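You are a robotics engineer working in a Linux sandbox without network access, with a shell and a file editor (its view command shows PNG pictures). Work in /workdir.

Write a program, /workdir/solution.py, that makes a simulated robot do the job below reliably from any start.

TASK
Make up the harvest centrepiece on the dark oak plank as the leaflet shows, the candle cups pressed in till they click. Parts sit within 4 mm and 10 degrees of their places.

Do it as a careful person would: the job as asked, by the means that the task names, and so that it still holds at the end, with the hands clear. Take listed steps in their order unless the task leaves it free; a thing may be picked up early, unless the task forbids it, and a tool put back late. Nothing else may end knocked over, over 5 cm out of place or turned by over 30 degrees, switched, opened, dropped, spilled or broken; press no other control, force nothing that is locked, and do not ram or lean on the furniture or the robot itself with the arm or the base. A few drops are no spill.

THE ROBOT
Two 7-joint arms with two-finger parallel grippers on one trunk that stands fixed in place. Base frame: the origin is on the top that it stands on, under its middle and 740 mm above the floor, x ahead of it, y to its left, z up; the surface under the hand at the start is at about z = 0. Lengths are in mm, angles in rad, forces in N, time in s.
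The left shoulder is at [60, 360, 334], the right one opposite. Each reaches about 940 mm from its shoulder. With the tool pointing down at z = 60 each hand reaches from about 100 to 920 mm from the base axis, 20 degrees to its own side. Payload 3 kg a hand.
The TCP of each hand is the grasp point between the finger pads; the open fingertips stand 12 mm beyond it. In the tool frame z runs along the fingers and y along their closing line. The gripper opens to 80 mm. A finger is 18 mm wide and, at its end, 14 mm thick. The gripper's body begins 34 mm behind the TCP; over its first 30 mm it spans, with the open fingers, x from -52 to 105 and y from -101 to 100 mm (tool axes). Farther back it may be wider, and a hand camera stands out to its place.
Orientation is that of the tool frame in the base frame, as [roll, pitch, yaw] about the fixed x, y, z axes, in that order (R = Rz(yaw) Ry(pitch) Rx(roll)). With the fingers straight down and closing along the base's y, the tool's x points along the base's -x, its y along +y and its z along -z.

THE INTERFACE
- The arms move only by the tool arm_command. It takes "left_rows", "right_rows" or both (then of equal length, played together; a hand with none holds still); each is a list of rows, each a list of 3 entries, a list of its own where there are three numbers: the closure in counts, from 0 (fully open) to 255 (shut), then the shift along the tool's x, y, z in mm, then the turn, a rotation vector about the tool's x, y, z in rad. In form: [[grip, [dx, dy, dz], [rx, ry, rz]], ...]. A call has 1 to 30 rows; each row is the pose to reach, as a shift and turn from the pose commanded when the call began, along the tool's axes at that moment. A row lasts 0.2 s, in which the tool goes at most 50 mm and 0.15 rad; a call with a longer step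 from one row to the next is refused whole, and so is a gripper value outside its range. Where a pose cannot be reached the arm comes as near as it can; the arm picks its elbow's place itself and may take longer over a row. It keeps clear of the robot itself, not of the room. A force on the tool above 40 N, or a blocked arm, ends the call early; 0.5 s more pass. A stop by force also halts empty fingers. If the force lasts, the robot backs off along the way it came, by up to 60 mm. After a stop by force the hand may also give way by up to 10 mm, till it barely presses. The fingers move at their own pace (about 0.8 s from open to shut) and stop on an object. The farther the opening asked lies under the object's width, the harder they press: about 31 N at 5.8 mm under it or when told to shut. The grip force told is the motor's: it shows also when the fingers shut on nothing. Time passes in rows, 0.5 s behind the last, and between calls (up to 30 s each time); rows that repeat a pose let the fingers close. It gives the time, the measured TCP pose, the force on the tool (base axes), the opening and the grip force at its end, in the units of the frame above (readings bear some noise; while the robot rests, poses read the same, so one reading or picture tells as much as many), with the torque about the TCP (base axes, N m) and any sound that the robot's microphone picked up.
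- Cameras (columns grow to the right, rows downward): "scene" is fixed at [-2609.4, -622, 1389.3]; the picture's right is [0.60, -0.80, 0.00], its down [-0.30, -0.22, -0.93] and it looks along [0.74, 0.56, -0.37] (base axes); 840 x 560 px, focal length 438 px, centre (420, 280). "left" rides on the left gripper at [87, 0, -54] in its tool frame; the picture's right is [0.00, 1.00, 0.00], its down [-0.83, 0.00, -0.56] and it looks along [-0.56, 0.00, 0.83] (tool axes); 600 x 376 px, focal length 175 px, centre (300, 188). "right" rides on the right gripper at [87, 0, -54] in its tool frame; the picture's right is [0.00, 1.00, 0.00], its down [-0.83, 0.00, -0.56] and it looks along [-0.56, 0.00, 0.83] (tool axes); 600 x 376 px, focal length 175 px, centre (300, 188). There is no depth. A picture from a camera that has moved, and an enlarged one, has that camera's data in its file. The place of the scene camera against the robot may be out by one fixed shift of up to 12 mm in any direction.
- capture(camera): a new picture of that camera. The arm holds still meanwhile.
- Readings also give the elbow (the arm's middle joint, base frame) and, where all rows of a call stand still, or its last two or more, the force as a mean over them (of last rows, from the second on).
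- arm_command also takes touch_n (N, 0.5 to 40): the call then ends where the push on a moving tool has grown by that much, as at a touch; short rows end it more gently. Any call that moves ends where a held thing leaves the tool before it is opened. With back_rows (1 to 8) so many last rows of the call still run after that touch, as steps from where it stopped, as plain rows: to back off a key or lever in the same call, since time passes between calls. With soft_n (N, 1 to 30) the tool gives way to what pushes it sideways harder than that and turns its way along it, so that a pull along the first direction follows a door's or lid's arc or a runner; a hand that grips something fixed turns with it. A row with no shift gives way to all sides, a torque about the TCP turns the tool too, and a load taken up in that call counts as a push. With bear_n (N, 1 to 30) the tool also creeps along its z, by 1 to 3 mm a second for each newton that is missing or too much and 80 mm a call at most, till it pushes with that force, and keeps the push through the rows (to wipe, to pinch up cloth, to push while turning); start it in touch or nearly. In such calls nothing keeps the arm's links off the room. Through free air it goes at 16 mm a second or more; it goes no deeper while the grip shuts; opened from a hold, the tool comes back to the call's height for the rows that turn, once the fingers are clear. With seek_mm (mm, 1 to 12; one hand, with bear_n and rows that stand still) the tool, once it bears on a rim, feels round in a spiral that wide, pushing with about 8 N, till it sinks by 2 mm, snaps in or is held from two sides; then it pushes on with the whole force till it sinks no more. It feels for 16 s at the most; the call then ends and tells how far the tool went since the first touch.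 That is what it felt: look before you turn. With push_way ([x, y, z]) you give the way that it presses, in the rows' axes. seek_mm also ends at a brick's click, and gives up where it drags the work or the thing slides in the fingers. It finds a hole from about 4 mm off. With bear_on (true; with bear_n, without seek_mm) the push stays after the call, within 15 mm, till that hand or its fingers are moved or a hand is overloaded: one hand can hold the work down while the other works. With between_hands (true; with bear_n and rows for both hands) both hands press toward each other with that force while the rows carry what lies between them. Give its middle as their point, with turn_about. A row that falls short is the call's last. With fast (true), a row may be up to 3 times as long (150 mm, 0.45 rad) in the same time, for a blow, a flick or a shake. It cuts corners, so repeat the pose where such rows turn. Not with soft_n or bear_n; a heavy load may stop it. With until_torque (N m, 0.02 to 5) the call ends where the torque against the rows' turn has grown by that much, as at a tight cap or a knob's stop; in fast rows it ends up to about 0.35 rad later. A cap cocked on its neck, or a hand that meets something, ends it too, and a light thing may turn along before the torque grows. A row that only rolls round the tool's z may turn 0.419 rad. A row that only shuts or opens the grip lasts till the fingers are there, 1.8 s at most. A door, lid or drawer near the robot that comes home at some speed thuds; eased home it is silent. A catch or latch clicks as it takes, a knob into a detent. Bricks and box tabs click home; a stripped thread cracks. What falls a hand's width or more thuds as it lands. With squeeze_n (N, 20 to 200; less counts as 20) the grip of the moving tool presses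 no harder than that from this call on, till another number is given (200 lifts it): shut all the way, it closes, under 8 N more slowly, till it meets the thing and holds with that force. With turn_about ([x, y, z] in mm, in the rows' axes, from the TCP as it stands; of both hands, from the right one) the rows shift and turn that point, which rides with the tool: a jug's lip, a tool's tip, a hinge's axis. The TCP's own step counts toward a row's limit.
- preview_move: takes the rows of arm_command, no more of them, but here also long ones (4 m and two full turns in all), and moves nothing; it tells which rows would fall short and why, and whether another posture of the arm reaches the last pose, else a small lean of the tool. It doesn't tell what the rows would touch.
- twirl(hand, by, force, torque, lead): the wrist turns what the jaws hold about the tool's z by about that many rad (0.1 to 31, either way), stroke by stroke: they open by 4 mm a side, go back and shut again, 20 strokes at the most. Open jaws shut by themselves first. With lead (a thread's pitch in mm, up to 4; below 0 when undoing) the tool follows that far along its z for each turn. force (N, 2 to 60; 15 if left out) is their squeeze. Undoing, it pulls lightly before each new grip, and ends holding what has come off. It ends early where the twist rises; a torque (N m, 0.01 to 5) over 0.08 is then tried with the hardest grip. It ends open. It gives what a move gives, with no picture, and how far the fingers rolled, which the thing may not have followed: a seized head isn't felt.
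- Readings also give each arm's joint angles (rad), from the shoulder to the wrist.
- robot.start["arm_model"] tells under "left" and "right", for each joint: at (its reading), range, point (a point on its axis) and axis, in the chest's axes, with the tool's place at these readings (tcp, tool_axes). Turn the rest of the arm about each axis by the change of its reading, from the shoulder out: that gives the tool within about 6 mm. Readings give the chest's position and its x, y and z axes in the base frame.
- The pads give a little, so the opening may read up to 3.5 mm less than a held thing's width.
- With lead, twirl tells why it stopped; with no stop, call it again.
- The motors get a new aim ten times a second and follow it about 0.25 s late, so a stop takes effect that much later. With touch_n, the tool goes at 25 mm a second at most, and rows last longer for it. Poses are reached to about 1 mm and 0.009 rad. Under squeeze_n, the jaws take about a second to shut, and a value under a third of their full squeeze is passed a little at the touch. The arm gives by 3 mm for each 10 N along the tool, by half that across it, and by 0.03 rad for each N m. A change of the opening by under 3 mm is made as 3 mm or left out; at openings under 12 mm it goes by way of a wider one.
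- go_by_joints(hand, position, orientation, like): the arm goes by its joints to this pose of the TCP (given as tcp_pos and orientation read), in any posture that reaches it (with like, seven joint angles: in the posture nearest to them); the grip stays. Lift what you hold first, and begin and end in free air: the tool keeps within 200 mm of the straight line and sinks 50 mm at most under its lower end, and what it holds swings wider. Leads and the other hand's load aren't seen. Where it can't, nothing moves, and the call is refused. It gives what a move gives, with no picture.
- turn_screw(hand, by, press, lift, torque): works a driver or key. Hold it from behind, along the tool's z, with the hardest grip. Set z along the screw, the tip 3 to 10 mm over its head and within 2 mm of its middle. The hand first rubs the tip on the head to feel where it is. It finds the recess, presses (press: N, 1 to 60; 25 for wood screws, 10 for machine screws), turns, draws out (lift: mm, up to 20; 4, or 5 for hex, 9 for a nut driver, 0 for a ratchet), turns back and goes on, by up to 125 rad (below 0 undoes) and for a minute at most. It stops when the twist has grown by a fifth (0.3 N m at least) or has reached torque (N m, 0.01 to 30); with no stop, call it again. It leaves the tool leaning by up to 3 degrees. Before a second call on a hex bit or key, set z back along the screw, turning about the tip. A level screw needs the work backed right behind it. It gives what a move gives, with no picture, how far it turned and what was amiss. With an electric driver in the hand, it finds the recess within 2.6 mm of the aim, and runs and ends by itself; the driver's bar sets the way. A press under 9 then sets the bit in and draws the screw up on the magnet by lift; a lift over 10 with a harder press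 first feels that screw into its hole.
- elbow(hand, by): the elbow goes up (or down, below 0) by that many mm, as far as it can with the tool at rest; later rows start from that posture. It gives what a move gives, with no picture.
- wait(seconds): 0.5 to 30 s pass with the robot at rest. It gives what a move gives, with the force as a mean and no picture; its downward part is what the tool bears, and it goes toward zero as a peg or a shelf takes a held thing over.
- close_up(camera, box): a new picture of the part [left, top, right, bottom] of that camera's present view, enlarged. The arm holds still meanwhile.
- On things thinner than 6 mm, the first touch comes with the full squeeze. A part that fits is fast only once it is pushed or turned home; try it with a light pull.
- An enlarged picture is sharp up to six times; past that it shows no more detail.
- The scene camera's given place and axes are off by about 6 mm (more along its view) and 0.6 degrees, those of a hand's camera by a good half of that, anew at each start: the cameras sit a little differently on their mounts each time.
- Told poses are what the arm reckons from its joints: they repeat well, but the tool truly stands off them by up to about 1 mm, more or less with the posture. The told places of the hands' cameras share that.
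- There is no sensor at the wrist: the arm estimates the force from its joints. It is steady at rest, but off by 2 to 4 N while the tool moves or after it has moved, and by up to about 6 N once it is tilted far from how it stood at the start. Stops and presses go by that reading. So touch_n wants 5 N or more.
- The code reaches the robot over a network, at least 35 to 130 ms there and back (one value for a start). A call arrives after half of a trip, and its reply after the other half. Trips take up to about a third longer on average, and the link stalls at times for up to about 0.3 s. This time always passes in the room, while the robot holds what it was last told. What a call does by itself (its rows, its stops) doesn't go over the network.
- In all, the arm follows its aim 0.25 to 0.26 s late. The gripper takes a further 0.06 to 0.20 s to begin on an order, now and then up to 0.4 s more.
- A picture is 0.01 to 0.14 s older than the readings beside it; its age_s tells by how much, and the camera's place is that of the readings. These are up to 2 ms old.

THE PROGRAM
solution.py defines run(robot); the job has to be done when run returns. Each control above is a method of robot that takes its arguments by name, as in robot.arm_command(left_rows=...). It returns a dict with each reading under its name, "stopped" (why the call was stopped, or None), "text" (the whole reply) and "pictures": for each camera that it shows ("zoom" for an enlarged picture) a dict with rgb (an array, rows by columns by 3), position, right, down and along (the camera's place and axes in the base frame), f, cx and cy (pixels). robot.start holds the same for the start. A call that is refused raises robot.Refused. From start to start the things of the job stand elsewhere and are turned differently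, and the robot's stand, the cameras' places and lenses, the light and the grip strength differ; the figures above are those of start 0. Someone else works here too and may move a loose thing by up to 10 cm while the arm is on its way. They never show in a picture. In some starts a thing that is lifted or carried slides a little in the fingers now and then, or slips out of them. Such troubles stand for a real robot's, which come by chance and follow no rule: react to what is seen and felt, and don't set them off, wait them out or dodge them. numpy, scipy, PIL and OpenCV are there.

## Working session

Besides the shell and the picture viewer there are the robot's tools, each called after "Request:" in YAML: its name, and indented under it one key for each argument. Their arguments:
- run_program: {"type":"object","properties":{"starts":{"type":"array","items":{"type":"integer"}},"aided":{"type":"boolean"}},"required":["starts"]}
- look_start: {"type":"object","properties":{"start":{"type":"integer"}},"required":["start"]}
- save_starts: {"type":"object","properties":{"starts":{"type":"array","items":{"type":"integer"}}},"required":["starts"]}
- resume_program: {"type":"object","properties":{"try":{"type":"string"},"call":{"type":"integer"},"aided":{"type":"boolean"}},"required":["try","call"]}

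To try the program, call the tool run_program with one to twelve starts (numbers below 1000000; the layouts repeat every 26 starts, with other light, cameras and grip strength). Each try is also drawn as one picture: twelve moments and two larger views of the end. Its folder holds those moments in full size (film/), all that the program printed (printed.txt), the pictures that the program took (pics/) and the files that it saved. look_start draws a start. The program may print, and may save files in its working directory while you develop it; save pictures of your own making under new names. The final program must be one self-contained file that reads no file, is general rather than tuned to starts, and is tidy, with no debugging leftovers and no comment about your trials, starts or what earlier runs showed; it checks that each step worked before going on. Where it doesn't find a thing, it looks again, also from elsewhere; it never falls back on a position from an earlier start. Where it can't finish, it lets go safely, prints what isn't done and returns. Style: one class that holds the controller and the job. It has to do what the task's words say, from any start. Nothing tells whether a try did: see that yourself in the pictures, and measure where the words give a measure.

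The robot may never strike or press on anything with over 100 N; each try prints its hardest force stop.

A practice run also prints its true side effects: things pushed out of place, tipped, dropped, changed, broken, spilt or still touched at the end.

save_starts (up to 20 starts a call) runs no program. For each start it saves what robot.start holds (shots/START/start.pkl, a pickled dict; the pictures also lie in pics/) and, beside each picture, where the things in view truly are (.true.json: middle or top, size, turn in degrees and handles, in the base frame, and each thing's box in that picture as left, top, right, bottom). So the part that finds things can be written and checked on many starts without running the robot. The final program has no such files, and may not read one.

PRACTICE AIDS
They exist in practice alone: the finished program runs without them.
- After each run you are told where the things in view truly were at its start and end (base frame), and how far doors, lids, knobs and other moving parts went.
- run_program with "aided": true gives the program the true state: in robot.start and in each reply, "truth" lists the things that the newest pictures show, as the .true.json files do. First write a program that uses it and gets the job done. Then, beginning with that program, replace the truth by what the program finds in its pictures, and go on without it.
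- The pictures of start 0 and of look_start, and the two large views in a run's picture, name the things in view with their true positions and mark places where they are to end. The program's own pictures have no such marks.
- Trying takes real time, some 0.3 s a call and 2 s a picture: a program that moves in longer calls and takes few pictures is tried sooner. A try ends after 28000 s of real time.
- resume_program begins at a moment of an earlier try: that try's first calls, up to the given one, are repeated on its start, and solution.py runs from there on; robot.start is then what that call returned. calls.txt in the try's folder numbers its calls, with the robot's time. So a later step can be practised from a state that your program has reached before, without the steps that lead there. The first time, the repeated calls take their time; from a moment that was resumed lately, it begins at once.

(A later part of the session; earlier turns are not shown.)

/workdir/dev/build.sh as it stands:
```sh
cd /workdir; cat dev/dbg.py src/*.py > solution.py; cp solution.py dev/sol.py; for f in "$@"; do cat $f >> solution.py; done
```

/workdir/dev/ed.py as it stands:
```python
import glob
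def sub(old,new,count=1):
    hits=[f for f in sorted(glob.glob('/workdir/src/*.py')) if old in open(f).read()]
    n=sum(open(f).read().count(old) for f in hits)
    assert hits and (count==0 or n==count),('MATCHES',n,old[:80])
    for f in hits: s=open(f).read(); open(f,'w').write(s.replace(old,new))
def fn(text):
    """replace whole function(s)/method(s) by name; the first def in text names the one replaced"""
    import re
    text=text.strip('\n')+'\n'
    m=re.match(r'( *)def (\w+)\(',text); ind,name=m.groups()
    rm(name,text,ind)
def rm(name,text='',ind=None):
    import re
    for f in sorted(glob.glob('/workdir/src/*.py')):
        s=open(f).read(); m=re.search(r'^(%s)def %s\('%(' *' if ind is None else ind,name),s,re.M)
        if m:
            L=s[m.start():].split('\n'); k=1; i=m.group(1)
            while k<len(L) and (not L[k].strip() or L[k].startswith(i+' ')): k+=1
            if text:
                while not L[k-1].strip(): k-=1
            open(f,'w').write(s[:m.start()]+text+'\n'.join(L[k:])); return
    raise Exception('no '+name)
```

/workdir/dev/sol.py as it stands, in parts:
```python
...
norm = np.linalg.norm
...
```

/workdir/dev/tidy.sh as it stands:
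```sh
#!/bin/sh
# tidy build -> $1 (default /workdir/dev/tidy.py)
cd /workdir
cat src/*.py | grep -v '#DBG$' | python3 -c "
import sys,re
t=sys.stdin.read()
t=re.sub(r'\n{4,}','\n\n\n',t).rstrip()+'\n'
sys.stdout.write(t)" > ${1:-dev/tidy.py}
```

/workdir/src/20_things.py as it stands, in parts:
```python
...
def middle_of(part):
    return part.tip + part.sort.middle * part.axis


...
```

View /workdir/runs/090_start167/film.png

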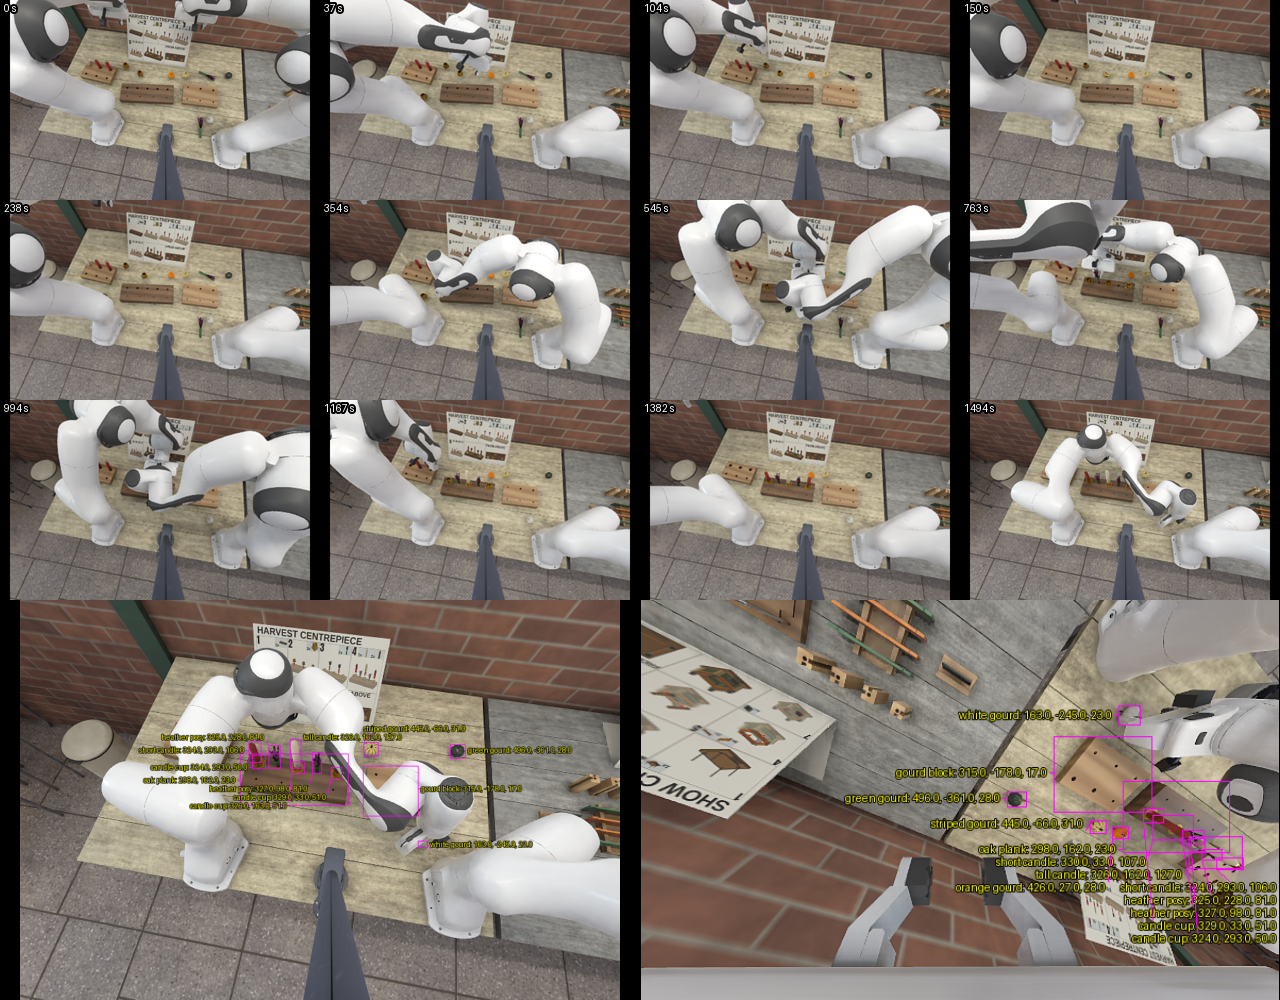

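```bash
cd /workdir && grep "NO ROUTE" runs/089_start145/log.txt | cut -c1-200 | awk 'NR%4==1' | head -40; sh dev/lg.sh 089_145 | grep -v "NO ROUTE" | grep -E "=====|SETB" ; for d in runs/08[01]_*; do echo -n "$(basename $d):$(grep -c 'NO ROUTE' $d/log.txt) "; done
```

```text
[ 792] NO ROUTE left 35 [ 0.17 -0.04  1.06  2.57 -0.75  0.57  1.86] [ 0.75 -0.7  -0.95  2.   -0.6   1.7  -0.6 ] other [0.66 0.64 0.19 1.77 0.49 1.38 0.59]
[1227] NO ROUTE left 20 [ 0.7  -0.66 -0.94  2.   -0.57  1.68 -0.63] [-2.05  1.3   1.24  2.2  -0.62  1.7   0.98] other [ 1.4   0.64 -0.16  1.87 -1.02  0.38  1.75]
[1312] NO ROUTE left 35 [ 0.7  -0.66 -0.94  2.   -0.57  1.68 -0.63] [-1.99  0.7   1.73  2.55 -0.72  1.37 -2.8 ] other [ 1.4   0.64 -0.16  1.87 -1.02  0.38  1.75]
[1395] NO ROUTE left 50 [ 0.7  -0.66 -0.94  2.   -0.57  1.68 -0.63] [-1.99  1.39  1.3   2.03 -0.45  1.4   1.29] other [ 1.4   0.64 -0.16  1.87 -1.02  0.38  1.75]
[1455] NO ROUTE left 20 [ 0.7  -0.66 -0.94  2.   -0.57  1.68 -0.63] [-2.    1.01  1.71  2.71 -0.93  1.47 -2.55] other [ 1.4   0.64 -0.16  1.87 -1.02  0.38  1.75]
[1501] NO ROUTE left 35 [ 0.7  -0.66 -0.94  2.   -0.57  1.68 -0.63] [-1.95  1.    1.06  2.51 -0.18  0.94  0.98] other [ 1.4   0.64 -0.16  1.87 -1.02  0.38  1.75]
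[1532] NO ROUTE left 50 [ 0.7  -0.66 -0.94  2.   -0.57  1.68 -0.63] [-1.94  1.13  1.2   1.96 -0.48  1.81  0.8 ] other [ 1.4   0.64 -0.16  1.87 -1.02  0.38  1.75]
[1565] NO ROUTE left 20 [ 0.7  -0.66 -0.94  2.   -0.57  1.68 -0.63] [-1.98 -0.12  1.64  2.33 -0.04  1.21 -3.48] other [ 1.4   0.64 -0.16  1.87 -1.02  0.38  1.75]
[1602] NO ROUTE left 35 [ 0.7  -0.66 -0.94  2.   -0.57  1.68 -0.63] [-1.94  1.14  1.8   2.6  -0.71  1.29 -1.56] other [ 1.4   0.64 -0.16  1.87 -1.02  0.38  1.75]
[1643] NO ROUTE left 50 [ 0.7  -0.66 -0.94  2.   -0.57  1.68 -0.63] [-1.97  1.23  1.72  2.77 -0.86  1.22 -1.44] other [ 1.4   0.64 -0.16  1.87 -1.02  0.38  1.75]
[1677] NO ROUTE left 20 [ 0.7  -0.66 -0.94  2.   -0.57  1.68 -0.63] [-1.98  0.79  1.15  2.6   0.06  0.95  0.86] other [ 1.4   0.64 -0.16  1.87 -1.02  0.38  1.75]
[1711] NO ROUTE left 35 [ 0.7  -0.66 -0.94  2.   -0.57  1.68 -0.63] [-1.97  1.14  1.91  2.66 -0.7   1.08 -1.  ] other [ 1.4   0.64 -0.16  1.87 -1.02  0.38  1.75]
[1742] NO ROUTE left 50 [ 0.7  -0.66 -0.94  2.   -0.57  1.68 -0.63] [-2.03  0.98  1.32  2.2  -0.08  1.32  1.11] other [ 1.4   0.64 -0.16  1.87 -1.02  0.38  1.75]
[1771] NO ROUTE left 20 [ 0.7  -0.66 -0.94  2.   -0.57  1.68 -0.63] [-1.95  0.79  1.84  2.37 -0.38  1.29 -1.87] other [ 1.4   0.64 -0.16  1.87 -1.02  0.38  1.75]
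[1802] NO ROUTE left 35 [ 0.7  -0.66 -0.94  2.   -0.57  1.68 -0.63] [-1.99  0.96  1.18  2.47 -0.39  1.39  0.86] other [ 1.4   0.64 -0.16  1.87 -1.02  0.38  1.75]
[1829] NO ROUTE left 50 [ 0.7  -0.66 -0.94  2.   -0.57  1.68 -0.63] [-1.94  0.37  1.45  2.43 -0.24  1.48  0.3 ] other [ 1.4   0.64 -0.16  1.87 -1.02  0.38  1.75]
[1859] NO ROUTE left 20 [ 0.7  -0.66 -0.94  2.   -0.57  1.68 -0.63] [-2.32  0.39  0.97  2.73  0.46  1.03  0.42] other [ 1.4   0.64 -0.16  1.87 -1.02  0.38  1.75]
[1891] NO ROUTE left 35 [ 0.7  -0.66 -0.94  2.   -0.57  1.68 -0.63] [-1.96  0.78  1.38  2.53 -0.32  1.19  0.92] other [ 1.4   0.64 -0.16  1.87 -1.02  0.38  1.75]
[1920] NO ROUTE left 50 [ 0.7  -0.66 -0.94  2.   -0.57  1.68 -0.63] [-1.96  1.    1.55  2.12 -0.38  1.65  1.05] other [ 1.4   0.64 -0.16  1.87 -1.02  0.38  1.75]
[1949] NO ROUTE left 20 [ 0.7  -0.66 -0.94  2.   -0.57  1.68 -0.63] [-1.97  0.83  1.31  2.68  0.1   0.85  0.98] other [ 1.4   0.64 -0.16  1.87 -1.02  0.38  1.75]
[1979] NO ROUTE left 35 [ 0.7  -0.66 -0.94  2.   -0.57  1.68 -0.63] [-1.95  0.42  1.99  2.55  0.02  0.95 -2.  ] other [ 1.4   0.64 -0.16  1.87 -1.02  0.38  1.75]
[2007] NO ROUTE left 50 [ 0.7  -0.66 -0.94  2.   -0.57  1.68 -0.63] [-2.11  0.47  1.17  2.53 -0.15  1.48  0.42] other [ 1.4   0.64 -0.16  1.87 -1.02  0.38  1.75]
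[2035] NO ROUTE left 20 [ 0.7  -0.66 -0.94  2.   -0.57  1.68 -0.63] [-2.01  0.59  1.12  2.63 -0.2   1.31  0.55] other [ 1.4   0.64 -0.16  1.87 -1.02  0.38  1.75]
[2062] NO ROUTE left 35 [ 0.7  -0.66 -0.94  2.   -0.57  1.68 -0.63] [-2.29  0.33  0.9   2.73  0.    1.23  0.3 ] other [ 1.4   0.64 -0.16  1.87 -1.02  0.38  1.75]
[2090] NO ROUTE left 50 [ 0.7  -0.66 -0.94  2.   -0.57  1.68 -0.63] [-1.94  0.86  1.97  2.79 -0.43  0.96 -1.56] other [ 1.4   0.64 -0.16  1.87 -1.02  0.38  1.75]
[2264] NO ROUTE left 35 [ 1.03  0.06 -0.76  2.11  0.15  1.42 -2.93] [ 1.07 -0.18 -0.48  2.54 -0.12  0.76  1.73] other [ 1.18  0.53  0.13  1.97 -0.93  0.81 -0.99]
1 ===== candle cup 0 t 2.2 cpu 0.52
292 ===== candle cup 2 t 203.2 cpu 34.3
319 SETBACK the candle cup is not in the fingers
319 ===== candle cup 2 t 245.3 cpu 38.45
416 ===== candle cup 2 t 362.0 cpu 65.99
530 ===== candle cup 4 t 478.9 cpu 76.05
641 ===== heather posy 1 t 590.3 cpu 82.83
727 ===== heather posy 3 t 703.7 cpu 90.95
842 ===== tall candle 2 t 840.8 cpu 109.75
914 ===== short candle 0 t 932.4 cpu 115.61
982 ===== short candle 4 t 1026.5 cpu 120.82
1053 ===== white gourd 5 t 1126.1 cpu 125.84
2194 ===== orange gourd 6 t 1348.7 cpu 843.37
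2350 ===== green gourd 7 t 1500.2 cpu 890.31
2405 ===== green gourd 7 t 1575.4 cpu 895.46
2505 ===== striped gourd 8 t 1690.9 cpu 904.75
080_start112:8 080_start113:4 080_start117:19 080_start118:0 080_start119:11 080_start120:2 080_start121:2 080_start123:12 080_start124:26 080_start125:20 080_start126:23 080_start135:21 081_start127:24 081_start128:0 081_start129:5 081_start130:3 081_start131:23 081_start132:0 081_start133:3 081_start134:4 081_start136:3 081_start137:28 081_start140:17 081_start141:9 
```

```bash
cd /workdir && cat src/50_look.py
```

```text
    # ------------------------------------------------------------ taking pictures

    def picture(self, hand, box=CLEAR_VIEW):
        shot = self.robot.close_up(camera=hand, box=[float(v) for v in box])["pictures"]["zoom"]
        axes = np.column_stack([shot["right"], shot["down"], shot["along"]])
        colours, other = hues(shot["rgb"]), self.arm_balls(OTHER[hand], laden=False)
        fingers = carried(finger_balls(self.opening(OTHER[hand])), *self.pose(OTHER[hand]))[:, None]
        tint = self.tint.setdefault(hand, np.median(colours, (1, 2), keepdims=True))
        view = SimpleNamespace(hand=hand, rgb=shot["rgb"], hues=colours - tint, likeness={}, plain=None, screens=[],
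                               f=shot["f"], centre=np.array([shot["cx"], shot["cy"]]) - 0.5,
                               told=(np.array(shot["position"], float), Rotation.from_matrix(axes).as_matrix()),
                               robot=np.vstack([link_balls(hand, self.joints(hand)), other[:-len(fingers)]]),
                               fingers=(fingers[..., :3] + (fingers[..., 3:] + 1) * directions(12)).reshape(2, -1, 3))
        self.shots = view.n = getattr(self, "shots", 0) + 1  #DBG
        return self.inform(view)

    def inform(self, view):
        """Give a picture what is known by now of its camera and of the large things."""
        view.boards = [corners(board_solid(name, place)) for name, place in self.boards.items()]
        view.furniture = [*view.fingers, *map(corners, MAST + PLINTHS[2::4] + PLINTHS[3::4])]
        if self.leaflet is not None:
            view.furniture.append(on_board(self.leaflet, LEAFLET_CORNERS))
        view.extent, view.foreign = self.extent, None
        return remount(view, self.mount[view.hand])

    def picture_of(self, hand, points, border):
        """An enlarged picture of the points and so many mm around them, once the arm is at rest."""
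        self.state = self.robot.wait(seconds=0.5)
        camera = camera_on(*self.pose(hand))
        pixels = project(camera, np.atleast_2d(points)[:, None] + border * np.vstack([camera.R.T, -camera.R.T]))
        low, high = pixels.min((0, 1)), pixels.max((0, 1))
        half = PICTURE / 2 * np.clip(((high - low) / PICTURE).max(), 1 / 6, 1)
        middle = np.clip((low + high) / 2, half, PICTURE - half)
        return self.picture(hand, np.concatenate([middle - half, middle + half]))

    def camera_posture(self, hand, target, eye, yaws=range(-150, 181, 30)):
        """A posture with the hand's camera at the eye point and the target in the clear part of its picture."""
        R = np.array([tool_axes(yaw, pitch) for yaw in yaws for pitch in (-60, -45, -22, 0, 25)])
        p = eye - R @ CAMERA_AT
        cost = least_awkwardness(hand, p, R) + degrees_between(R[:, :, 0], self.pose(hand)[1][:, 0]) / 300
        order = [k for k in np.argsort(cost) if cost[k] < 4 and in_clear_view(camera_on(p[k], R[k]), target, 45)]
        found = (self.best_posture(hand, p[k], R[k]) for k in order[:8])
        return next((posture for posture in found if posture and posture.cost < 5), None)

    def hidden(self, hand, eyes, points, solids):
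        """The share of the points that the other arm and the solids hide from each eye point, or nearly do."""
        along = np.linspace(0.03, 1, 45)[:, None] ** 1.5
        rays = points[:, None] + along * (eyes[:, None, None] - points[:, None])
        rays = np.concatenate([rays, np.full(rays.shape[:-1] + (1,), 1.5)], -1)
        arm = self.arm_balls(OTHER[hand], laden=False)
        blocked = (clearance(rays, solids) < 0) | np.array([gap_between(bundle, arm) < 0 for bundle in rays])
        return (blocked + 0.3 * (clearance(rays + along * (0, 0, 0, 30), solids) < 0)).mean(1)

    def look_around(self, hand, points, border, count, heights, without=None, earlier=()):
        """Pictures of the points from several sides, from about these angles above the level."""
        target = points.mean(0)
        ways = np.array([rot(2, np.radians(around)) @ rot(1, -np.radians(up)) @ X
                         for up in heights for around in range(0, 360, 20)] * 3)
        ranges = np.repeat((290, 220, 380), len(ways) // 3)
        eyes = target + ways * ranges[:, None]
        own = 6 * self.hidden(hand, eyes, points, self.obstacles(without)[2:]) + self.random.uniform(0, 0.3, len(eyes))
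        own += np.abs(np.degrees(np.arcsin(ways[:, 2])) - heights[0]) / 20 + np.abs(ranges - 280) / 200
        own[eyes[:, 0] < 60] = np.inf
        views = list(earlier)
        while len(views) < count:
            cost = own + sum(np.maximum(62 - degrees_between(ways, view.p - target), 0) ** 3 / 7000 for view in views)
            if cost.min() > 5:
                break
            k = np.where(cost <= 5, cost + norm(eyes - self.pose(hand)[0], axis=1) / 600, np.inf).argmin()
            own[k] = np.inf
            posture = self.camera_posture(hand, target, eyes[k])
            if posture and self.travel(hand, posture.q):
                views.append(self.picture_of(hand, points, border))
                views[-1].screens = [part_points(part.sort, part.tip, part.axis) for part in self.parts()
                                     if part is not without and (middle_of(part) - target)[:2] @ ways[k, :2] > 0]
        return views

    def look_with_either(self, points, border, count, heights, without=None):
        """As look_around, with the hand that reaches better and if need be with the other too."""
        views = []
        for hand in sorted(HANDS, key=lambda hand: abs(norm((points.mean(0) - shoulder(hand))[:2]) - 400)):
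            if len(views) < count and self.park(OTHER[hand]):
                views = self.look_around(hand, points, border, count, heights, without, views)
        return views

    # ------------------------------------------------------------ finding the things

    def survey(self):
        """Pictures of the whole bench from above; each camera's first one shows mostly its bare top."""
        views = []
        for hand in HANDS:
            self.park(OTHER[hand])
            aside = self.random.uniform(-40, 40, 3) * (1, 1, 0) * (hand in self.tint)
            for x, y, pitch in ((290, 110, -20), (430, 220, -20), (430, 380, 0), (430, 520, -20), (290, 580, -20)):
                R = tool_axes(0, pitch)
                posture = self.best_posture(hand, (x, SIDE[hand] * y, 480) + aside - R @ CAMERA_AT, R)
                if posture and self.travel(hand, posture.q):
                    views.append(self.picture(hand))
        if len(views) < 7:
            raise Setback("the cameras cannot be brought over the bench")
        return views

    def free_holes(self):
        return [k for k in range(len(HOLES)) if not any(hole == k for _, hole in self.placed)]

    def move_plank(self, place):
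        """Note a new place of the plank, and with it of what is mounted on it."""
        if "plank" in self.boards:
            old = self.boards["plank"]
            R = rot(2, place[2] - old[2])
            p = on_board(place, (0, 0, 0)) - R @ on_board(old, (0, 0, 0))
            self.placed = {key: moved(part, p, R) for key, part in self.placed.items()}
        self.boards["plank"] = np.array(place)

    def sight_holes(self, views, reach):
        holes = on_board(self.boards["plank"], HOLES)
        sightings = [(view, k, find_hole(view, holes[k], HOLE_RADII[k], reach))
                     for view in views for k in self.free_holes()]
        return [sighting for sighting in sightings if sighting[2] is not None]

    def calibrate(self):
        """Find how the cameras sit on the hands, from the plank's holes seen from all sides."""
        views, holes = [], on_board(self.boards["plank"], HOLES)
        for hand in HANDS:
            self.park(OTHER[hand])
            side = SIDE[hand]
            for yaw, eye in ((80 * side, (60, -130 * side, 270)), (0, (-20, 0, 300)),
                             (-80 * side, (60, 130 * side, 270)), (-150 * side, (170, 40 * side, 270))):
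                posture = self.camera_posture(hand, holes.mean(0), holes.mean(0) + eye, (yaw - 20, yaw, yaw + 20))
                if posture and self.travel(hand, posture.q):
                    views.append(self.picture_of(hand, holes, 20))
        sightings = self.sight_holes(views, 18)
        if min(sum(view.hand == hand for view, _, _ in sightings) for hand in HANDS) < 12:
            raise Setback("the plank's holes are not to be seen")

        def misses(x):
            for view in views:
                remount(view, x[3:9] if view.hand == "left" else x[9:])
            return np.concatenate([hole_misses(sightings, x[:3]), x[3:] * np.tile(np.repeat((0.08, 50), 3), 2)])

        fit = least_squares(misses, np.concatenate([self.boards["plank"], np.zeros(12)]), loss="soft_l1", x_scale="jac")
        dbg("calib", len(views), len(sightings), fit.fun.std(), fit.x[:3], fit.x[3:6], fit.x[9:12])  #DBG
        self.move_plank(fit.x[:3])
        self.mount = {"left": fit.x[3:9], "right": fit.x[9:]}

    def anchor(self, views, reach=7):
        """Make the plank's place and these pictures agree on its holes; tell whether any were seen."""
        sightings, old = self.sight_holes(views, reach), self.boards["plank"]
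        eyes = [view.p for view in views]

        def misses(x):
            for view, eye, error in zip(views, eyes, x[3:].reshape(-1, 3)):
                view.p = eye + error
            return np.concatenate([hole_misses(sightings, old + x[:3]), x[:3] * (0.2, 0.2, 30), 0.3 * x[3:]])

        if sightings:
            fit = least_squares(misses, np.zeros(3 + 3 * len(views)), loss="soft_l1", x_scale="jac")
            misses(fit.x)
            self.move_plank(old + fit.x[:3])
            dbg("  anchor", [(v.n, [k for w, k, _ in sightings if w is v]) for v in views], fit.x[:2], np.degrees(fit.x[2]), fit.x[3:], "max", abs(fit.fun).max())  #DBG
        else: dbg("  anchor NONE", [v.n for v in views])  #DBG
        return bool(sightings)

    def find_boards(self, views, xs, ys):
        plank = find_board(views, "plank", xs, ys, [])
        if plank is None:
            raise Setback("the plank is not to be seen")
        if self.placed:
            plank = max(half_turns(plank), key=lambda place: np.cos(place[2] - self.boards["plank"][2]))
            if np.abs(on_board(plank, HOLES) - on_board(self.boards["plank"], HOLES)).max() > 3:
                self.move_plank(plank)
        else:
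            self.move_plank(max(half_turns(plank), key=lambda place: hole_darkness(views, place)))
        taken, blocks = [board_solid("plank", plank)], []
        for _ in range(2):
            block = find_board(views, "candle block", xs, ys, taken)
            if block is None:
                raise Setback("a block is not to be seen")
            taken.append(board_solid("gourd block", block))
            blocks += half_turns(block)
        if "candle block" in self.boards:
            sockets = on_board(self.boards["candle block"], CANDLE_SOCKETS)
            candles = min(blocks, key=lambda place: norm(on_board(place, CANDLE_SOCKETS) - sockets))
        else:
            candles = max(blocks, key=lambda place: candle_redness(views, place))
        gourds = max(blocks, key=lambda place: norm(place[:2] - candles[:2]))
        self.boards.update({"candle block": candles, "gourd block": fit_board(views, "gourd block", gourds)})
        self.leaflet = find_leaflet(views)
        for view in views:
            self.inform(view)

    def wanted(self, sort):
        """How many parts of a sort have yet to be found."""
        return (sum(needed is sort for step in STEPS for needed, _ in step)
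                - sum(part.sort is sort for part in self.parts() + list(self.held.values()) if part))

    def candidates(self, sort, views, xs, ys):
        """Poses at which one more part of a sort may be, the likeliest first."""
        standing = [*map(upright, (TALL, SHORT, SHORT), on_board(self.boards["candle block"], CANDLE_SOCKETS))]
        standing += [self.seat(due, hole) for due, hole in self.to_do()[:1] if due.family == "candle"]
        for part in standing:
            if part.sort is sort and all(norm(other.tip - part.tip) > 10 for other in self.loose):
                part.fit = 0.15 + agreement(part, showing(views, middle_of(part)), socket_level(part))
                yield part
        for near in spot(sort, views, xs, ys, self.parts()):
            yield find_pose(sort, showing(views, near), near, 1.5, self.parts())

    def find_parts(self, views, xs, ys):
        """Note the loose parts; a place where a close look has found nothing is the last choice."""
        self.loose = []
        for sort in (SHORT, POSY, GOURDS[1], GOURDS[3], CUP, GOURDS[2], GOURDS[0], TALL):
            for _ in range(self.wanted(sort)):
                found = []
                for part in self.candidates(sort, views, xs, ys):
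                    part.trust = part.fit - 0.3 * sum(other is sort and norm(place - middle_of(part)) < 20
                                                      for other, place in self.vain_looks)
                    dbg("  spot", sort.name, middle_of(part), "tilt", degrees_between(part.axis, Z), "fit", part.fit, part.trust)  #DBG
                    found += [part] * bool(part.fit > 0.1)
                    if part.trust > 0.25:
                        break
                self.loose += sorted(found, key=lambda part: -part.trust)[:1]

    def take_stock(self):
        """Look over the whole bench and note where everything is."""
        views = self.survey()
        dbg("stock", dump("survey", slim(views)))  #DBG
        right, left, depth = self.extent = bench_extent(views)
        dbg("extent", self.extent)  #DBG
        xs, ys = np.arange(-20.0, depth - 30, 4), np.arange(right, left, 4)
        self.find_boards(views, xs, ys)
        if not self.mount["left"].any():
            self.loose = [upright(TALL, socket) for socket in on_board(self.boards["candle block"], CANDLE_SOCKETS)]
            self.calibrate()
            self.find_boards([self.inform(view) for view in views], xs, ys)
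        self.anchor(views)
        self.find_parts(views, xs, ys)
        self.in_doubt = False

    def alike(self, part):
        return [other for other in self.parts() if other.sort is part.sort and other is not part]

    def examine(self, part):
        """Take a close look at how a loose part lies."""
        sort, near = part.sort, middle_of(part)
        standing = socket_level(part) > 0
        points = part.tip + np.outer(np.linspace(0.3 if standing else 0.1, 0.9, 5), part.axis * sort.length)
        views = self.look_with_either(points, 45, 3, (52, 68), part)
        if len(views) < 2:
            raise Setback(f"no camera gets a look at the {sort.name}")
        if standing:
            match = matcher(sort, views, near, 0.4, self.alike(part), socket_level(part))
            found = refine(sort, match, near, Z, 2, 14,
                           lambda tip, axis: 100 * abs(tip[2] - part.tip[2]) + 3 * degrees_between(axis, Z))
        else:
            found = find_pose(sort, views, near, known=self.alike(part))
        dbg("examine", sort.name, middle_of(found), middle_of(found) - near, "tilt", degrees_between(found.axis, Z), "fit", found.fit, dump("examine", (slim(views), found)))  #DBG
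        if found.fit < (0.25 if norm(middle_of(found) - near) < 25 else 0.6):
            self.vain_looks.append((sort, near))
            raise Setback(f"the {sort.name} is not where it was")
        part.tip, part.axis = found.tip, found.axis
```

```bash
cd /workdir && grep -v "NO ROUTE" runs/089_start145/log.txt | sed -n '/\[1053\]/,/\[2194\]/p' | cut -c1-200; python3 - <<'E'
import sys; sys.path.insert(0,'/workdir/dev')
from ed import *
sub("""                                     if part is not without and (middle_of(part) - target)[:2] @ ways[k, :2] > 0]
        return views
""","""                                     if part is not without and (middle_of(part) - target)[:2] @ ways[k, :2] > 0]
            elif posture:
                own[norm(eyes - eyes[k], axis=1) < 150] += 0.5
        return views
""",1)
E
sh dev/build.sh; cat src/20_things.py src/35_grasp.py
```

```text
[1053]   anchor [(96, [5, 7, 8]), (97, [7, 8])] [ 0.52 -1.  ] -0.27 [ 0.48  0.05  1.44 -0.72  0.39  0.17] max 0.43
[1053] verify short candle [0.67 0.06 1.82] 0.33 fit 0.87 25
[1053] ===== white gourd 5 t 1126.1 cpu 125.84
[1064] examine white gourd [ 268.51 -297.76   35.36] [-0.37 -0.28 -0.32] tilt 1.87 fit 0.84 26
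[1067] direct 0 46 [0] R7/l33,32/a-32/s0/h0.6/o18/w46
[1071]   check 101 1.01 0.68
[1076]   shut 42.8 13.7 [-0.08  0.41 -0.38] [-0.69 -1.09  0.12]
[1080] over R5/l32/a-32/s0/h0.6/o12/w46 [ 1.31  0.56 -0.02  1.84 -0.88  0.57  1.67]
[1099] NO MEASURE 0
[1124] measured white gourd [-0.95  0.54 -2.47] 2.58 fit 0.12 open 42.8 sep 53 27
[1131]   anchor [(104, [5, 6, 7, 8])] [0.2  0.12] 0.09 [-0.09 -0.05  0.09] max 0.28
[1133] over R7/l34/a-34/s1/h0.6/o12/w46 [ 1.37  0.55 -0.11  1.89 -0.97  0.44  1.67]
[1158]   aligned [-0.24 -0.67  0.33] [0.2 1.4 0.7] True
[1164]   shift right [ -0.  -0. -24.] stopped in row 23 (right hand): the force on the tool changed by as much as was asked; the commanded pose now lies on the row's line, as far along as the tool got
[1166]   push 9.53 [0.36 0.77 1.85] [ 0.  -0.1] False
[1168]   push 9.35 [1.73 2.18 3.86] [0. 0.] False
[2097] NO MEASURE 0
[2141] measured white gourd [-1.27  0.38  0.52] 1.94 fit 0.14 open 42.8 sep 53 28
[2150]   anchor [(107, [5, 6, 7, 8])] [0.18 0.38] -0.09 [-0.08 -0.17  0.11] max 0.26
[2153] over R7/l33/a-33/s2/h0.6/o12/w46 [ 1.27  0.55 -0.    1.88 -0.97  0.47  1.67]
[2166]   aligned [0.04 0.09 0.28] [1.5 2.2 2.6] True
[2175]   push 2.17 [-0.41  0.89  0.08] [0. 0.] False
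[2176]   push 2.17 [-0.45  0.09  2.03] [0.  0.1] False
[2179]   push 2.17 [-0.52 -0.56  3.98] [0. 0.] False
[2193]   anchor [(108, [6]), (109, [6])] [ 0.15 -0.06] -0.01 [-0.17 -0.18  0.37  0.11  0.2  -0.13] max 0.11
[2194] verify white gourd [-1.46 -0.46  0.01] 2.41 fit 0.65 29
# ---------------------------------------------------------------- the kit

BOARDS = {"plank": (340, 120, 45), "gourd block": (224, 144, 34), "candle block": (216, 130, 34)}
HOLES = np.array([(x, 28, 45) for x in (-130, -65, 0, 65, 130)] + [(x, -30, 45) for x in (-125, -41.67, 41.67, 125)])
HOLE_RADII = (6.1, 6.8, 6.1, 6.8, 6.1, 3.2, 3.2, 3.2, 3.2)
PLANK_LEEWAY = 37  # how far the plank may be slid to make room at a hole
PLANK_SPREAD = 95  # how far from its middle the plank's weight bears, on average
CANDLE_SOCKETS = np.array([(x, 35, 8) for x in (-75, 0, 75)])
LEAFLET_LEAN = 0.47
LEAFLET_CORNERS = [(x, y, z) for x, z in ((0, 0), (134, 265), (193, 0)) for y in (-210, 210)]


def sort_of_part(name, pieces, middle, grips, mouth, seat):
    """A turned shape, measured up its axis from the tip that goes into the plank.

    pieces: (colour, [(height, radius), ...]), each convex, in their order from the tip
    middle: the height of the bulk
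    grips: (width, heights, skews in degrees) of the ways to hold it, the proper way first
    mouth, seat: the tip's level above the bench where it enters and where it is home
    """
    spin = np.linspace(0, 2 * np.pi, 20, endpoint=False)
    hulls = [np.array([(r * np.cos(a), r * np.sin(a), s) for s, r in profile for a in spin]) for _, profile in pieces]
    ends = np.cumsum([0] + [len(hull) for hull in hulls])
    return SimpleNamespace(name=name, family=name.split()[-1], pieces=pieces, middle=middle, grips=grips,
                           mouth=mouth, seat=seat, length=pieces[-1][1][-1][0], points=np.vstack(hulls),
                           spans=[slice(a, b) for a, b in zip(ends, ends[1:])])


def gourd(colour, radius, top, length):
    middle, half = (22 + top) / 2, (top - 22) / 2
    body = [(middle + half * k, radius * (0.3 + 0.7 * (1 - abs(k) ** 2.2) ** (1 / 2.2)))
            for k in np.sin(np.linspace(-np.pi / 2, np.pi / 2, 9))]
    pieces = [("pick", [(0, 1.2), (4.5, 2.75), (22, 2.75)]), (colour, body), ("stalk", [(top, 3.2), (length, 2.0)])]
    grips = [(2 * radius, [middle], [0]), (2 * radius, [middle], [20, -20, 38, -38])]
    return sort_of_part(colour + " gourd", pieces, middle, grips, 45, 23)


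def candle(name, colour, length):
    pieces = [(colour, [(0, 8.5), (3, 10.5), (length - 13, 10.5), (length - 1, 4)])]
    grips = [(21, [length - 28, length - 42], [0]), (21, np.linspace(20, length - 56, 4), [0])]
    return sort_of_part(name, pieces, length / 2, grips, 71, 51)


CUP = sort_of_part("candle cup", [("brass", [(0, 4.7), (2, 5.8), (16, 5.8)]),
                                  ("brass", [(16, 19), (18, 21), (19.5, 21)]),
                                  ("brass", [(19.5, 14), (42, 14.4)])],
                   28, [(28, [33, 35, 37], [0]), (28, [39], [0]), (11.6, [3, 6], [0])], 45, 29)
POSY = sort_of_part("heather posy", [("tube", [(0, 3), (5, 6.2), (48, 6.2)]), ("tube", [(48, 7.5), (55, 7.5)]),
                                     ("heather", [(55, 5), (85, 13), (110, 15), (122, 12)])],
                    28, [(15, [40, 48], [0]), (12.4, [14, 22, 30], [0])], 45, 20.5)
TALL, SHORT = candle("tall candle", "cream", 150), candle("short candle", "red", 110)
GOURDS = [gourd("white", 23, 49.5, 60), gourd("orange", 23.3, 47, 57),
          gourd("green", 22, 62, 69), gourd("striped", 23, 54, 62)]

# The leaflet's steps: which sort of part goes to which of the plank's holes.
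STEPS = [[(CUP, 0), (CUP, 2), (CUP, 4)], [(POSY, 1), (POSY, 3)], [(TALL, 2), (SHORT, 0), (SHORT, 4)],
         list(zip(GOURDS, (5, 6, 7, 8)))]


def middle_of(part):
    return part.tip + part.sort.middle * part.axis


def socket_level(part):
    """The level below which a part is hidden: a candle stands in its block, a posy only in the plank."""
    levels = {"candle": BOARDS["candle block"][2], "posy": BOARDS["plank"][2]}
    return levels.get(part.sort.family, -np.inf) if part.axis[2] > 0.95 else -np.inf


def moved(part, p, R):
    """A part given in a frame, in the base frame."""
    return SimpleNamespace(sort=part.sort, tip=p + R @ part.tip, axis=R @ part.axis)


def seen_from(part, p, R):
    return moved(part, -R.T @ p, R.T)


def part_points(sort, tip, axis):
    return sort.points @ frame_along(axis).T + tip


def part_solids(part):
    solids = []
    for _, profile in part.sort.pieces:
        low, high, radius = profile[0][0], profile[-1][0], max(r for _, r in profile)
        half = (radius, (high - low) / 2)
        solids.append(solid(part.tip + part.axis * (low + high) / 2, half, frame_along(part.axis),
                            0.85 * min(half) * (len(profile) > 4)))
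    return solids


def part_balls(part):
    heights, radii = np.array([ring for _, profile in part.sort.pieces for ring in profile]).T
    along = np.arange(4, part.sort.length, 14)
    return np.column_stack([part.tip + np.outer(along, part.axis), np.interp(along, heights, radii) + 1])


def on_board(place, points):
    return np.asarray(points, float) @ rot(2, place[2]).T + (place[0], place[1], 0)


def board_solid(name, place):
    half = np.array(BOARDS[name]) / 2
    return solid((place[0], place[1], half[2]), half, rot(2, place[2]))


def leaflet_solids(place):
    axes = rot(2, place[2]) @ rot(1, LEAFLET_LEAN)
    return [solid(on_board(place, (0, 0, 0)) + axes @ (10, 0, 148), (12, 213, 150), axes),
            solid(on_board(place, (160, 0, 130)), (40, 213, 130), rot(2, place[2]))]


def corners(box):
    half = box.half[[0, -2, -1]] + box.rounding
    return box.centre + (np.array(list(itertools.product((-1, 1), repeat=3))) * half) @ box.axes.T


# ---------------------------------------------------------------- ways to hold and to push

RUN_UP = 12  # mm of free travel before a push
SWIVELS = (0, 0.4, -0.4, 0.7, -0.7, 0.95, -0.95)  # closing fingers turn a slender part square to their pads


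def upright(sort, tip):
    return SimpleNamespace(sort=sort, tip=np.asarray(tip, float), axis=Z)


def pinch(hold):
    """The opening to ask of the fingers: shut, but on a gourd only so far that it keeps no dent if it gives way."""
    if hold.sort.family != "gourd":
        return 0
    width = min(np.ptp(part_points(hold.sort, hold.tip, hold.axis)[hold.sort.spans[1], 1]), hold.width)
    return width * (0.914 if hold.sort.name == "green gourd" else 0.85)


def holds(sort, grip):
    """Poses of a part in the tool's frame for one way to hold it, each with a cost."""
    width, heights, skews = grip
    found = []
    for height, back, pitch, skew in itertools.product(heights, (0, 3, 6, 8.5), range(-176, 177, 8), skews):
        R = rot(0, np.radians(skew)) @ tool_axes(0, pitch)
        p = height * Z - back * R[:, 2]
        hold = seen_from(upright(sort, (0, 0, 0)), p, R)
        solids = part_solids(hold)
        firm = [body for body, (colour, _) in zip(solids, sort.pieces) if colour != "heather"]
        if clearance(PALM, solids) > 4 and clearance(finger_balls(width + 4), firm) > 1:
            hold.width = width
            hold.cost = (back / 8) ** 2 + (skew / 22) ** 2 + max(p[2] + 3 - sort.length, 3 - p[2], 0) / 1.5
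            found.append(hold)
    return found


def way_out(R, sideways):
    """The direction in which open fingers leave what lies between them: the steepest, or along the fingers."""
    return -R[..., 2] if sideways else unit(Z - R[..., 2:, 1] * R[..., :, 1])


def tool_poses(holds, part, solids, letting_go, matching=None, wide=False):
    """All free tool poses at which a part at that pose lies in the fingers as one of the holds says.

    Each has its hold's number, the fingers' opening, the way up from it, and a cost for each hand."""
    step, margin = (10, 3) if len(holds) > 1 else (4, 0)
    spins = frame_along(part.axis) @ rot(2, np.radians(np.arange(0, 360, step)))
    R = (spins @ np.array([frame_along(hold.axis).T for hold in holds])[:, None]).reshape(-1, 3, 3)
    number = np.arange(len(R)) // len(spins)
    p = part.tip - np.einsum("nij,nj->ni", R, np.array([hold.tip for hold in holds])[number])
    ways = SimpleNamespace(p=p, R=R, number=number, gap=np.full(len(R), 30.0))
    sideways = part.axis[2] > 0.5 and holds[0].width < 20

    def keep(chosen):
        vars(ways).update({name: values[chosen] for name, values in vars(ways).items()})

    def swept_gap(balls, lengths):
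        if not len(ways.p):
            return ways.gap
        shifts = [k * (Z if letting_go else way_out(ways.R, sideways)) for k in lengths]
        shifts += [-k * ways.R[:, :, 2] for k in (20, 45) if letting_go]
        gap = np.min([clearance(carried(balls, ways.p + shift, ways.R), solids[1:], 30) for shift in shifts], 0)
        return np.where(clearance(carried(balls, ways.p, ways.R), [BENCH]) > 1.2, np.minimum(gap, ways.gap), 0)

    keep((R[:, 2, 2] < -0.2) & (np.abs(R[:, 2, 1]) < 0.75))
    if matching:
        keep(np.isin(ways.number, matching.number[np.minimum(*matching.cost.values()) < 25]))
    plays = (12, 6) if letting_go else (60, 45, 32) if wide else (18, 6)
    keep(np.max([swept_gap(finger_balls(holds[0].width + play)[::4], (0,)) for play in plays], 0) > 1)
    ways.gap = swept_gap(PALM + (0, 0, 0, margin), (0, 25, 55))
    keep(ways.gap > 1)
    gaps = [swept_gap(finger_balls(holds[0].width + play), (0, 20)) for play in plays]
    tight = np.array([np.where(gap > 1, 9 / (np.abs(gap) + 1) + 6 / play, np.inf) for gap, play in zip(gaps, plays)])
    ways.opening = holds[0].width + np.array(plays)[tight.argmin(0)]
    ways.risk = (tight.min(0) + letting_go * (14 / (ways.gap + 2) - 0.4)
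                 + 0.6 * (degrees_between(ways.R[:, :, 2], -Z) / 45) ** 2 + 2 * ways.R[:, 2, 1] ** 2)
    keep(ways.risk < np.inf)
    ways.up = 85 * (Z + 0 * ways.p if letting_go else way_out(ways.R, sideways))
    _, first, ways.twin = np.unique(np.rint(ways.R * 50).astype(int).reshape(-1, 9), True, True, axis=0)
    ways.cost = {hand: ways.risk + least_awkwardness(hand, (ways.p + ways.up)[first], ways.R[first])[ways.twin] + 0.5
                 for hand in HANDS}
    ways.solids, ways.checked = solids, {}
    return ways


def swivelled(part, height, angle, solids):
    """A lying part once closing fingers have turned it about that height of its axis; None if there is no room."""
    pivot = part.tip + height * part.axis
    poses = [moved(part, pivot - R @ pivot, R) for R in rot(2, np.linspace(0, angle, 6))]
    gaps = clearance(np.array([part_balls(pose) for pose in poses]), solids[1:])
    return poses[-1] if gaps.min() > min(gaps[0], 0) - 1 else None


def pushes(thing, others, point, shift, opening, cost):
    """The free tool poses just short of a thing's solids from which the fingers can push it, at that point.

    The fingertips should meet it first: the slanted flanks behind them would wedge it against the bench."""
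    way, fingers = unit(shift), finger_balls(opening)
    side, tool = np.cross(Z, way), np.vstack([fingers, PALM + (0, 0, 0, 3)])
    others = [body for body in others + KEEP_OUT if distance_to(body, point) < 280]
    leans = [0 * Z] + [angle * axis for angle in (0.4, -0.4, 0.8, -0.8) for axis in (way, side)]
    for yaw, lean in itertools.product(range(0, 360, 180 if opening else 45), leans):
        R = turn(lean) @ np.column_stack([way, side, Z]) @ tool_axes(yaw)
        line = point - Z * (fingers[:, :3] @ R[2] - fingers[:, 3]).min() - np.outer(np.arange(100, -1, -2), way)
        for p in line[clearance(carried(fingers[::2], line, R), thing, 1) < 0][:1] - RUN_UP * way:
            down = carried(tool, p + np.outer((60, 25, 0), Z), R)
            gap = min(clearance(down, thing + others, 8).min(), clearance(carried(PALM, p, R), [BENCH]) - 10,
                      clearance(carried(tool, np.linspace(p, p + shift + RUN_UP * way, 6), R), others, 8).min())
            if gap > 1 and clearance(carried(PALM, p + RUN_UP * way, R), thing) > 6 and opening * abs(R[2, 1]) < 9:
                tips, whole = (clearance(carried(fingers[fingers[:, 2] > z], p + RUN_UP * way, R), thing)
                               for z in (-5, -np.inf))
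                yield SimpleNamespace(p=p, R=R, shift=shift + RUN_UP * way, opening=opening,
                                      cost=cost + 4 * norm(lean) - gap / 2 + 3 * max(tips - whole - 2, 0))


def cheapest(ways, hand, count):
    """For each hold, the least cost of its tool poses."""
    least = np.full(count, np.inf)
    np.minimum.at(least, ways.number, ways.cost[hand])
    return least


def cost_of(plan):
    return plan.cost if plan else np.inf


def resting_tilts(sort):
    """The tilts at which a part rests on the bench, first the one with its tip down."""
    tilts = np.radians(np.arange(35, 91))
    lowest = (np.outer(np.cos(tilts), sort.points[:, 2]) - np.outer(np.sin(tilts), sort.points[:, 0])).argmin(1)
    tilt = min([*tilts[sort.points[lowest, 2] > 10], np.pi / 2]) + {"gourd": -0.04, "posy": -0.05}.get(sort.family, 0)
    return {"cup": [tilt, 1.85, np.pi], "gourd": [tilt, 1.6, tilt - 0.3, 2.45], "candle": [0, tilt],
            "posy": [tilt]}[sort.family]


def resting_poses(sort, spot, tilt):
    for around in np.radians((0, 90, -90, 180, 45, -135, -45, 135)):
        axis = rot(2, around) @ rot(1, tilt) @ Z
        tip = spot - 0.55 * sort.length * axis
        lowest = part_points(sort, tip, axis)[:, 2].min()
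        yield SimpleNamespace(sort=sort, axis=axis, tip=tip + Z * (1 + spot[2] - lowest))
```

```bash
cd /workdir && sh dev/tidy.sh solution.py && python3 dev/lint.py solution.py; wc -l solution.py; grep -n -i "dbg\|dump\|pickle\|open(\|time\.\|sys\.\|start [0-9]\|trial" solution.py; python3 -c "
import importlib.util as u
s=u.spec_from_file_location('s','solution.py'); m=u.module_from_spec(s); s.loader.exec_module(m); print(m.run)"; md5sum solution.py; cp solution.py dev/final_a.py
```

```text
unused method __init__
unused top run
unused local check_seat axis
undefined trouble
1951 lines
1951 solution.py
1708:    def measure_in_the_open(self, hand):
1805:                self.measure_in_the_open(hand)
<function run at 0x7f82d719d260>
c185d4325f841c99b4b84f7db7e9920e  solution.py
```

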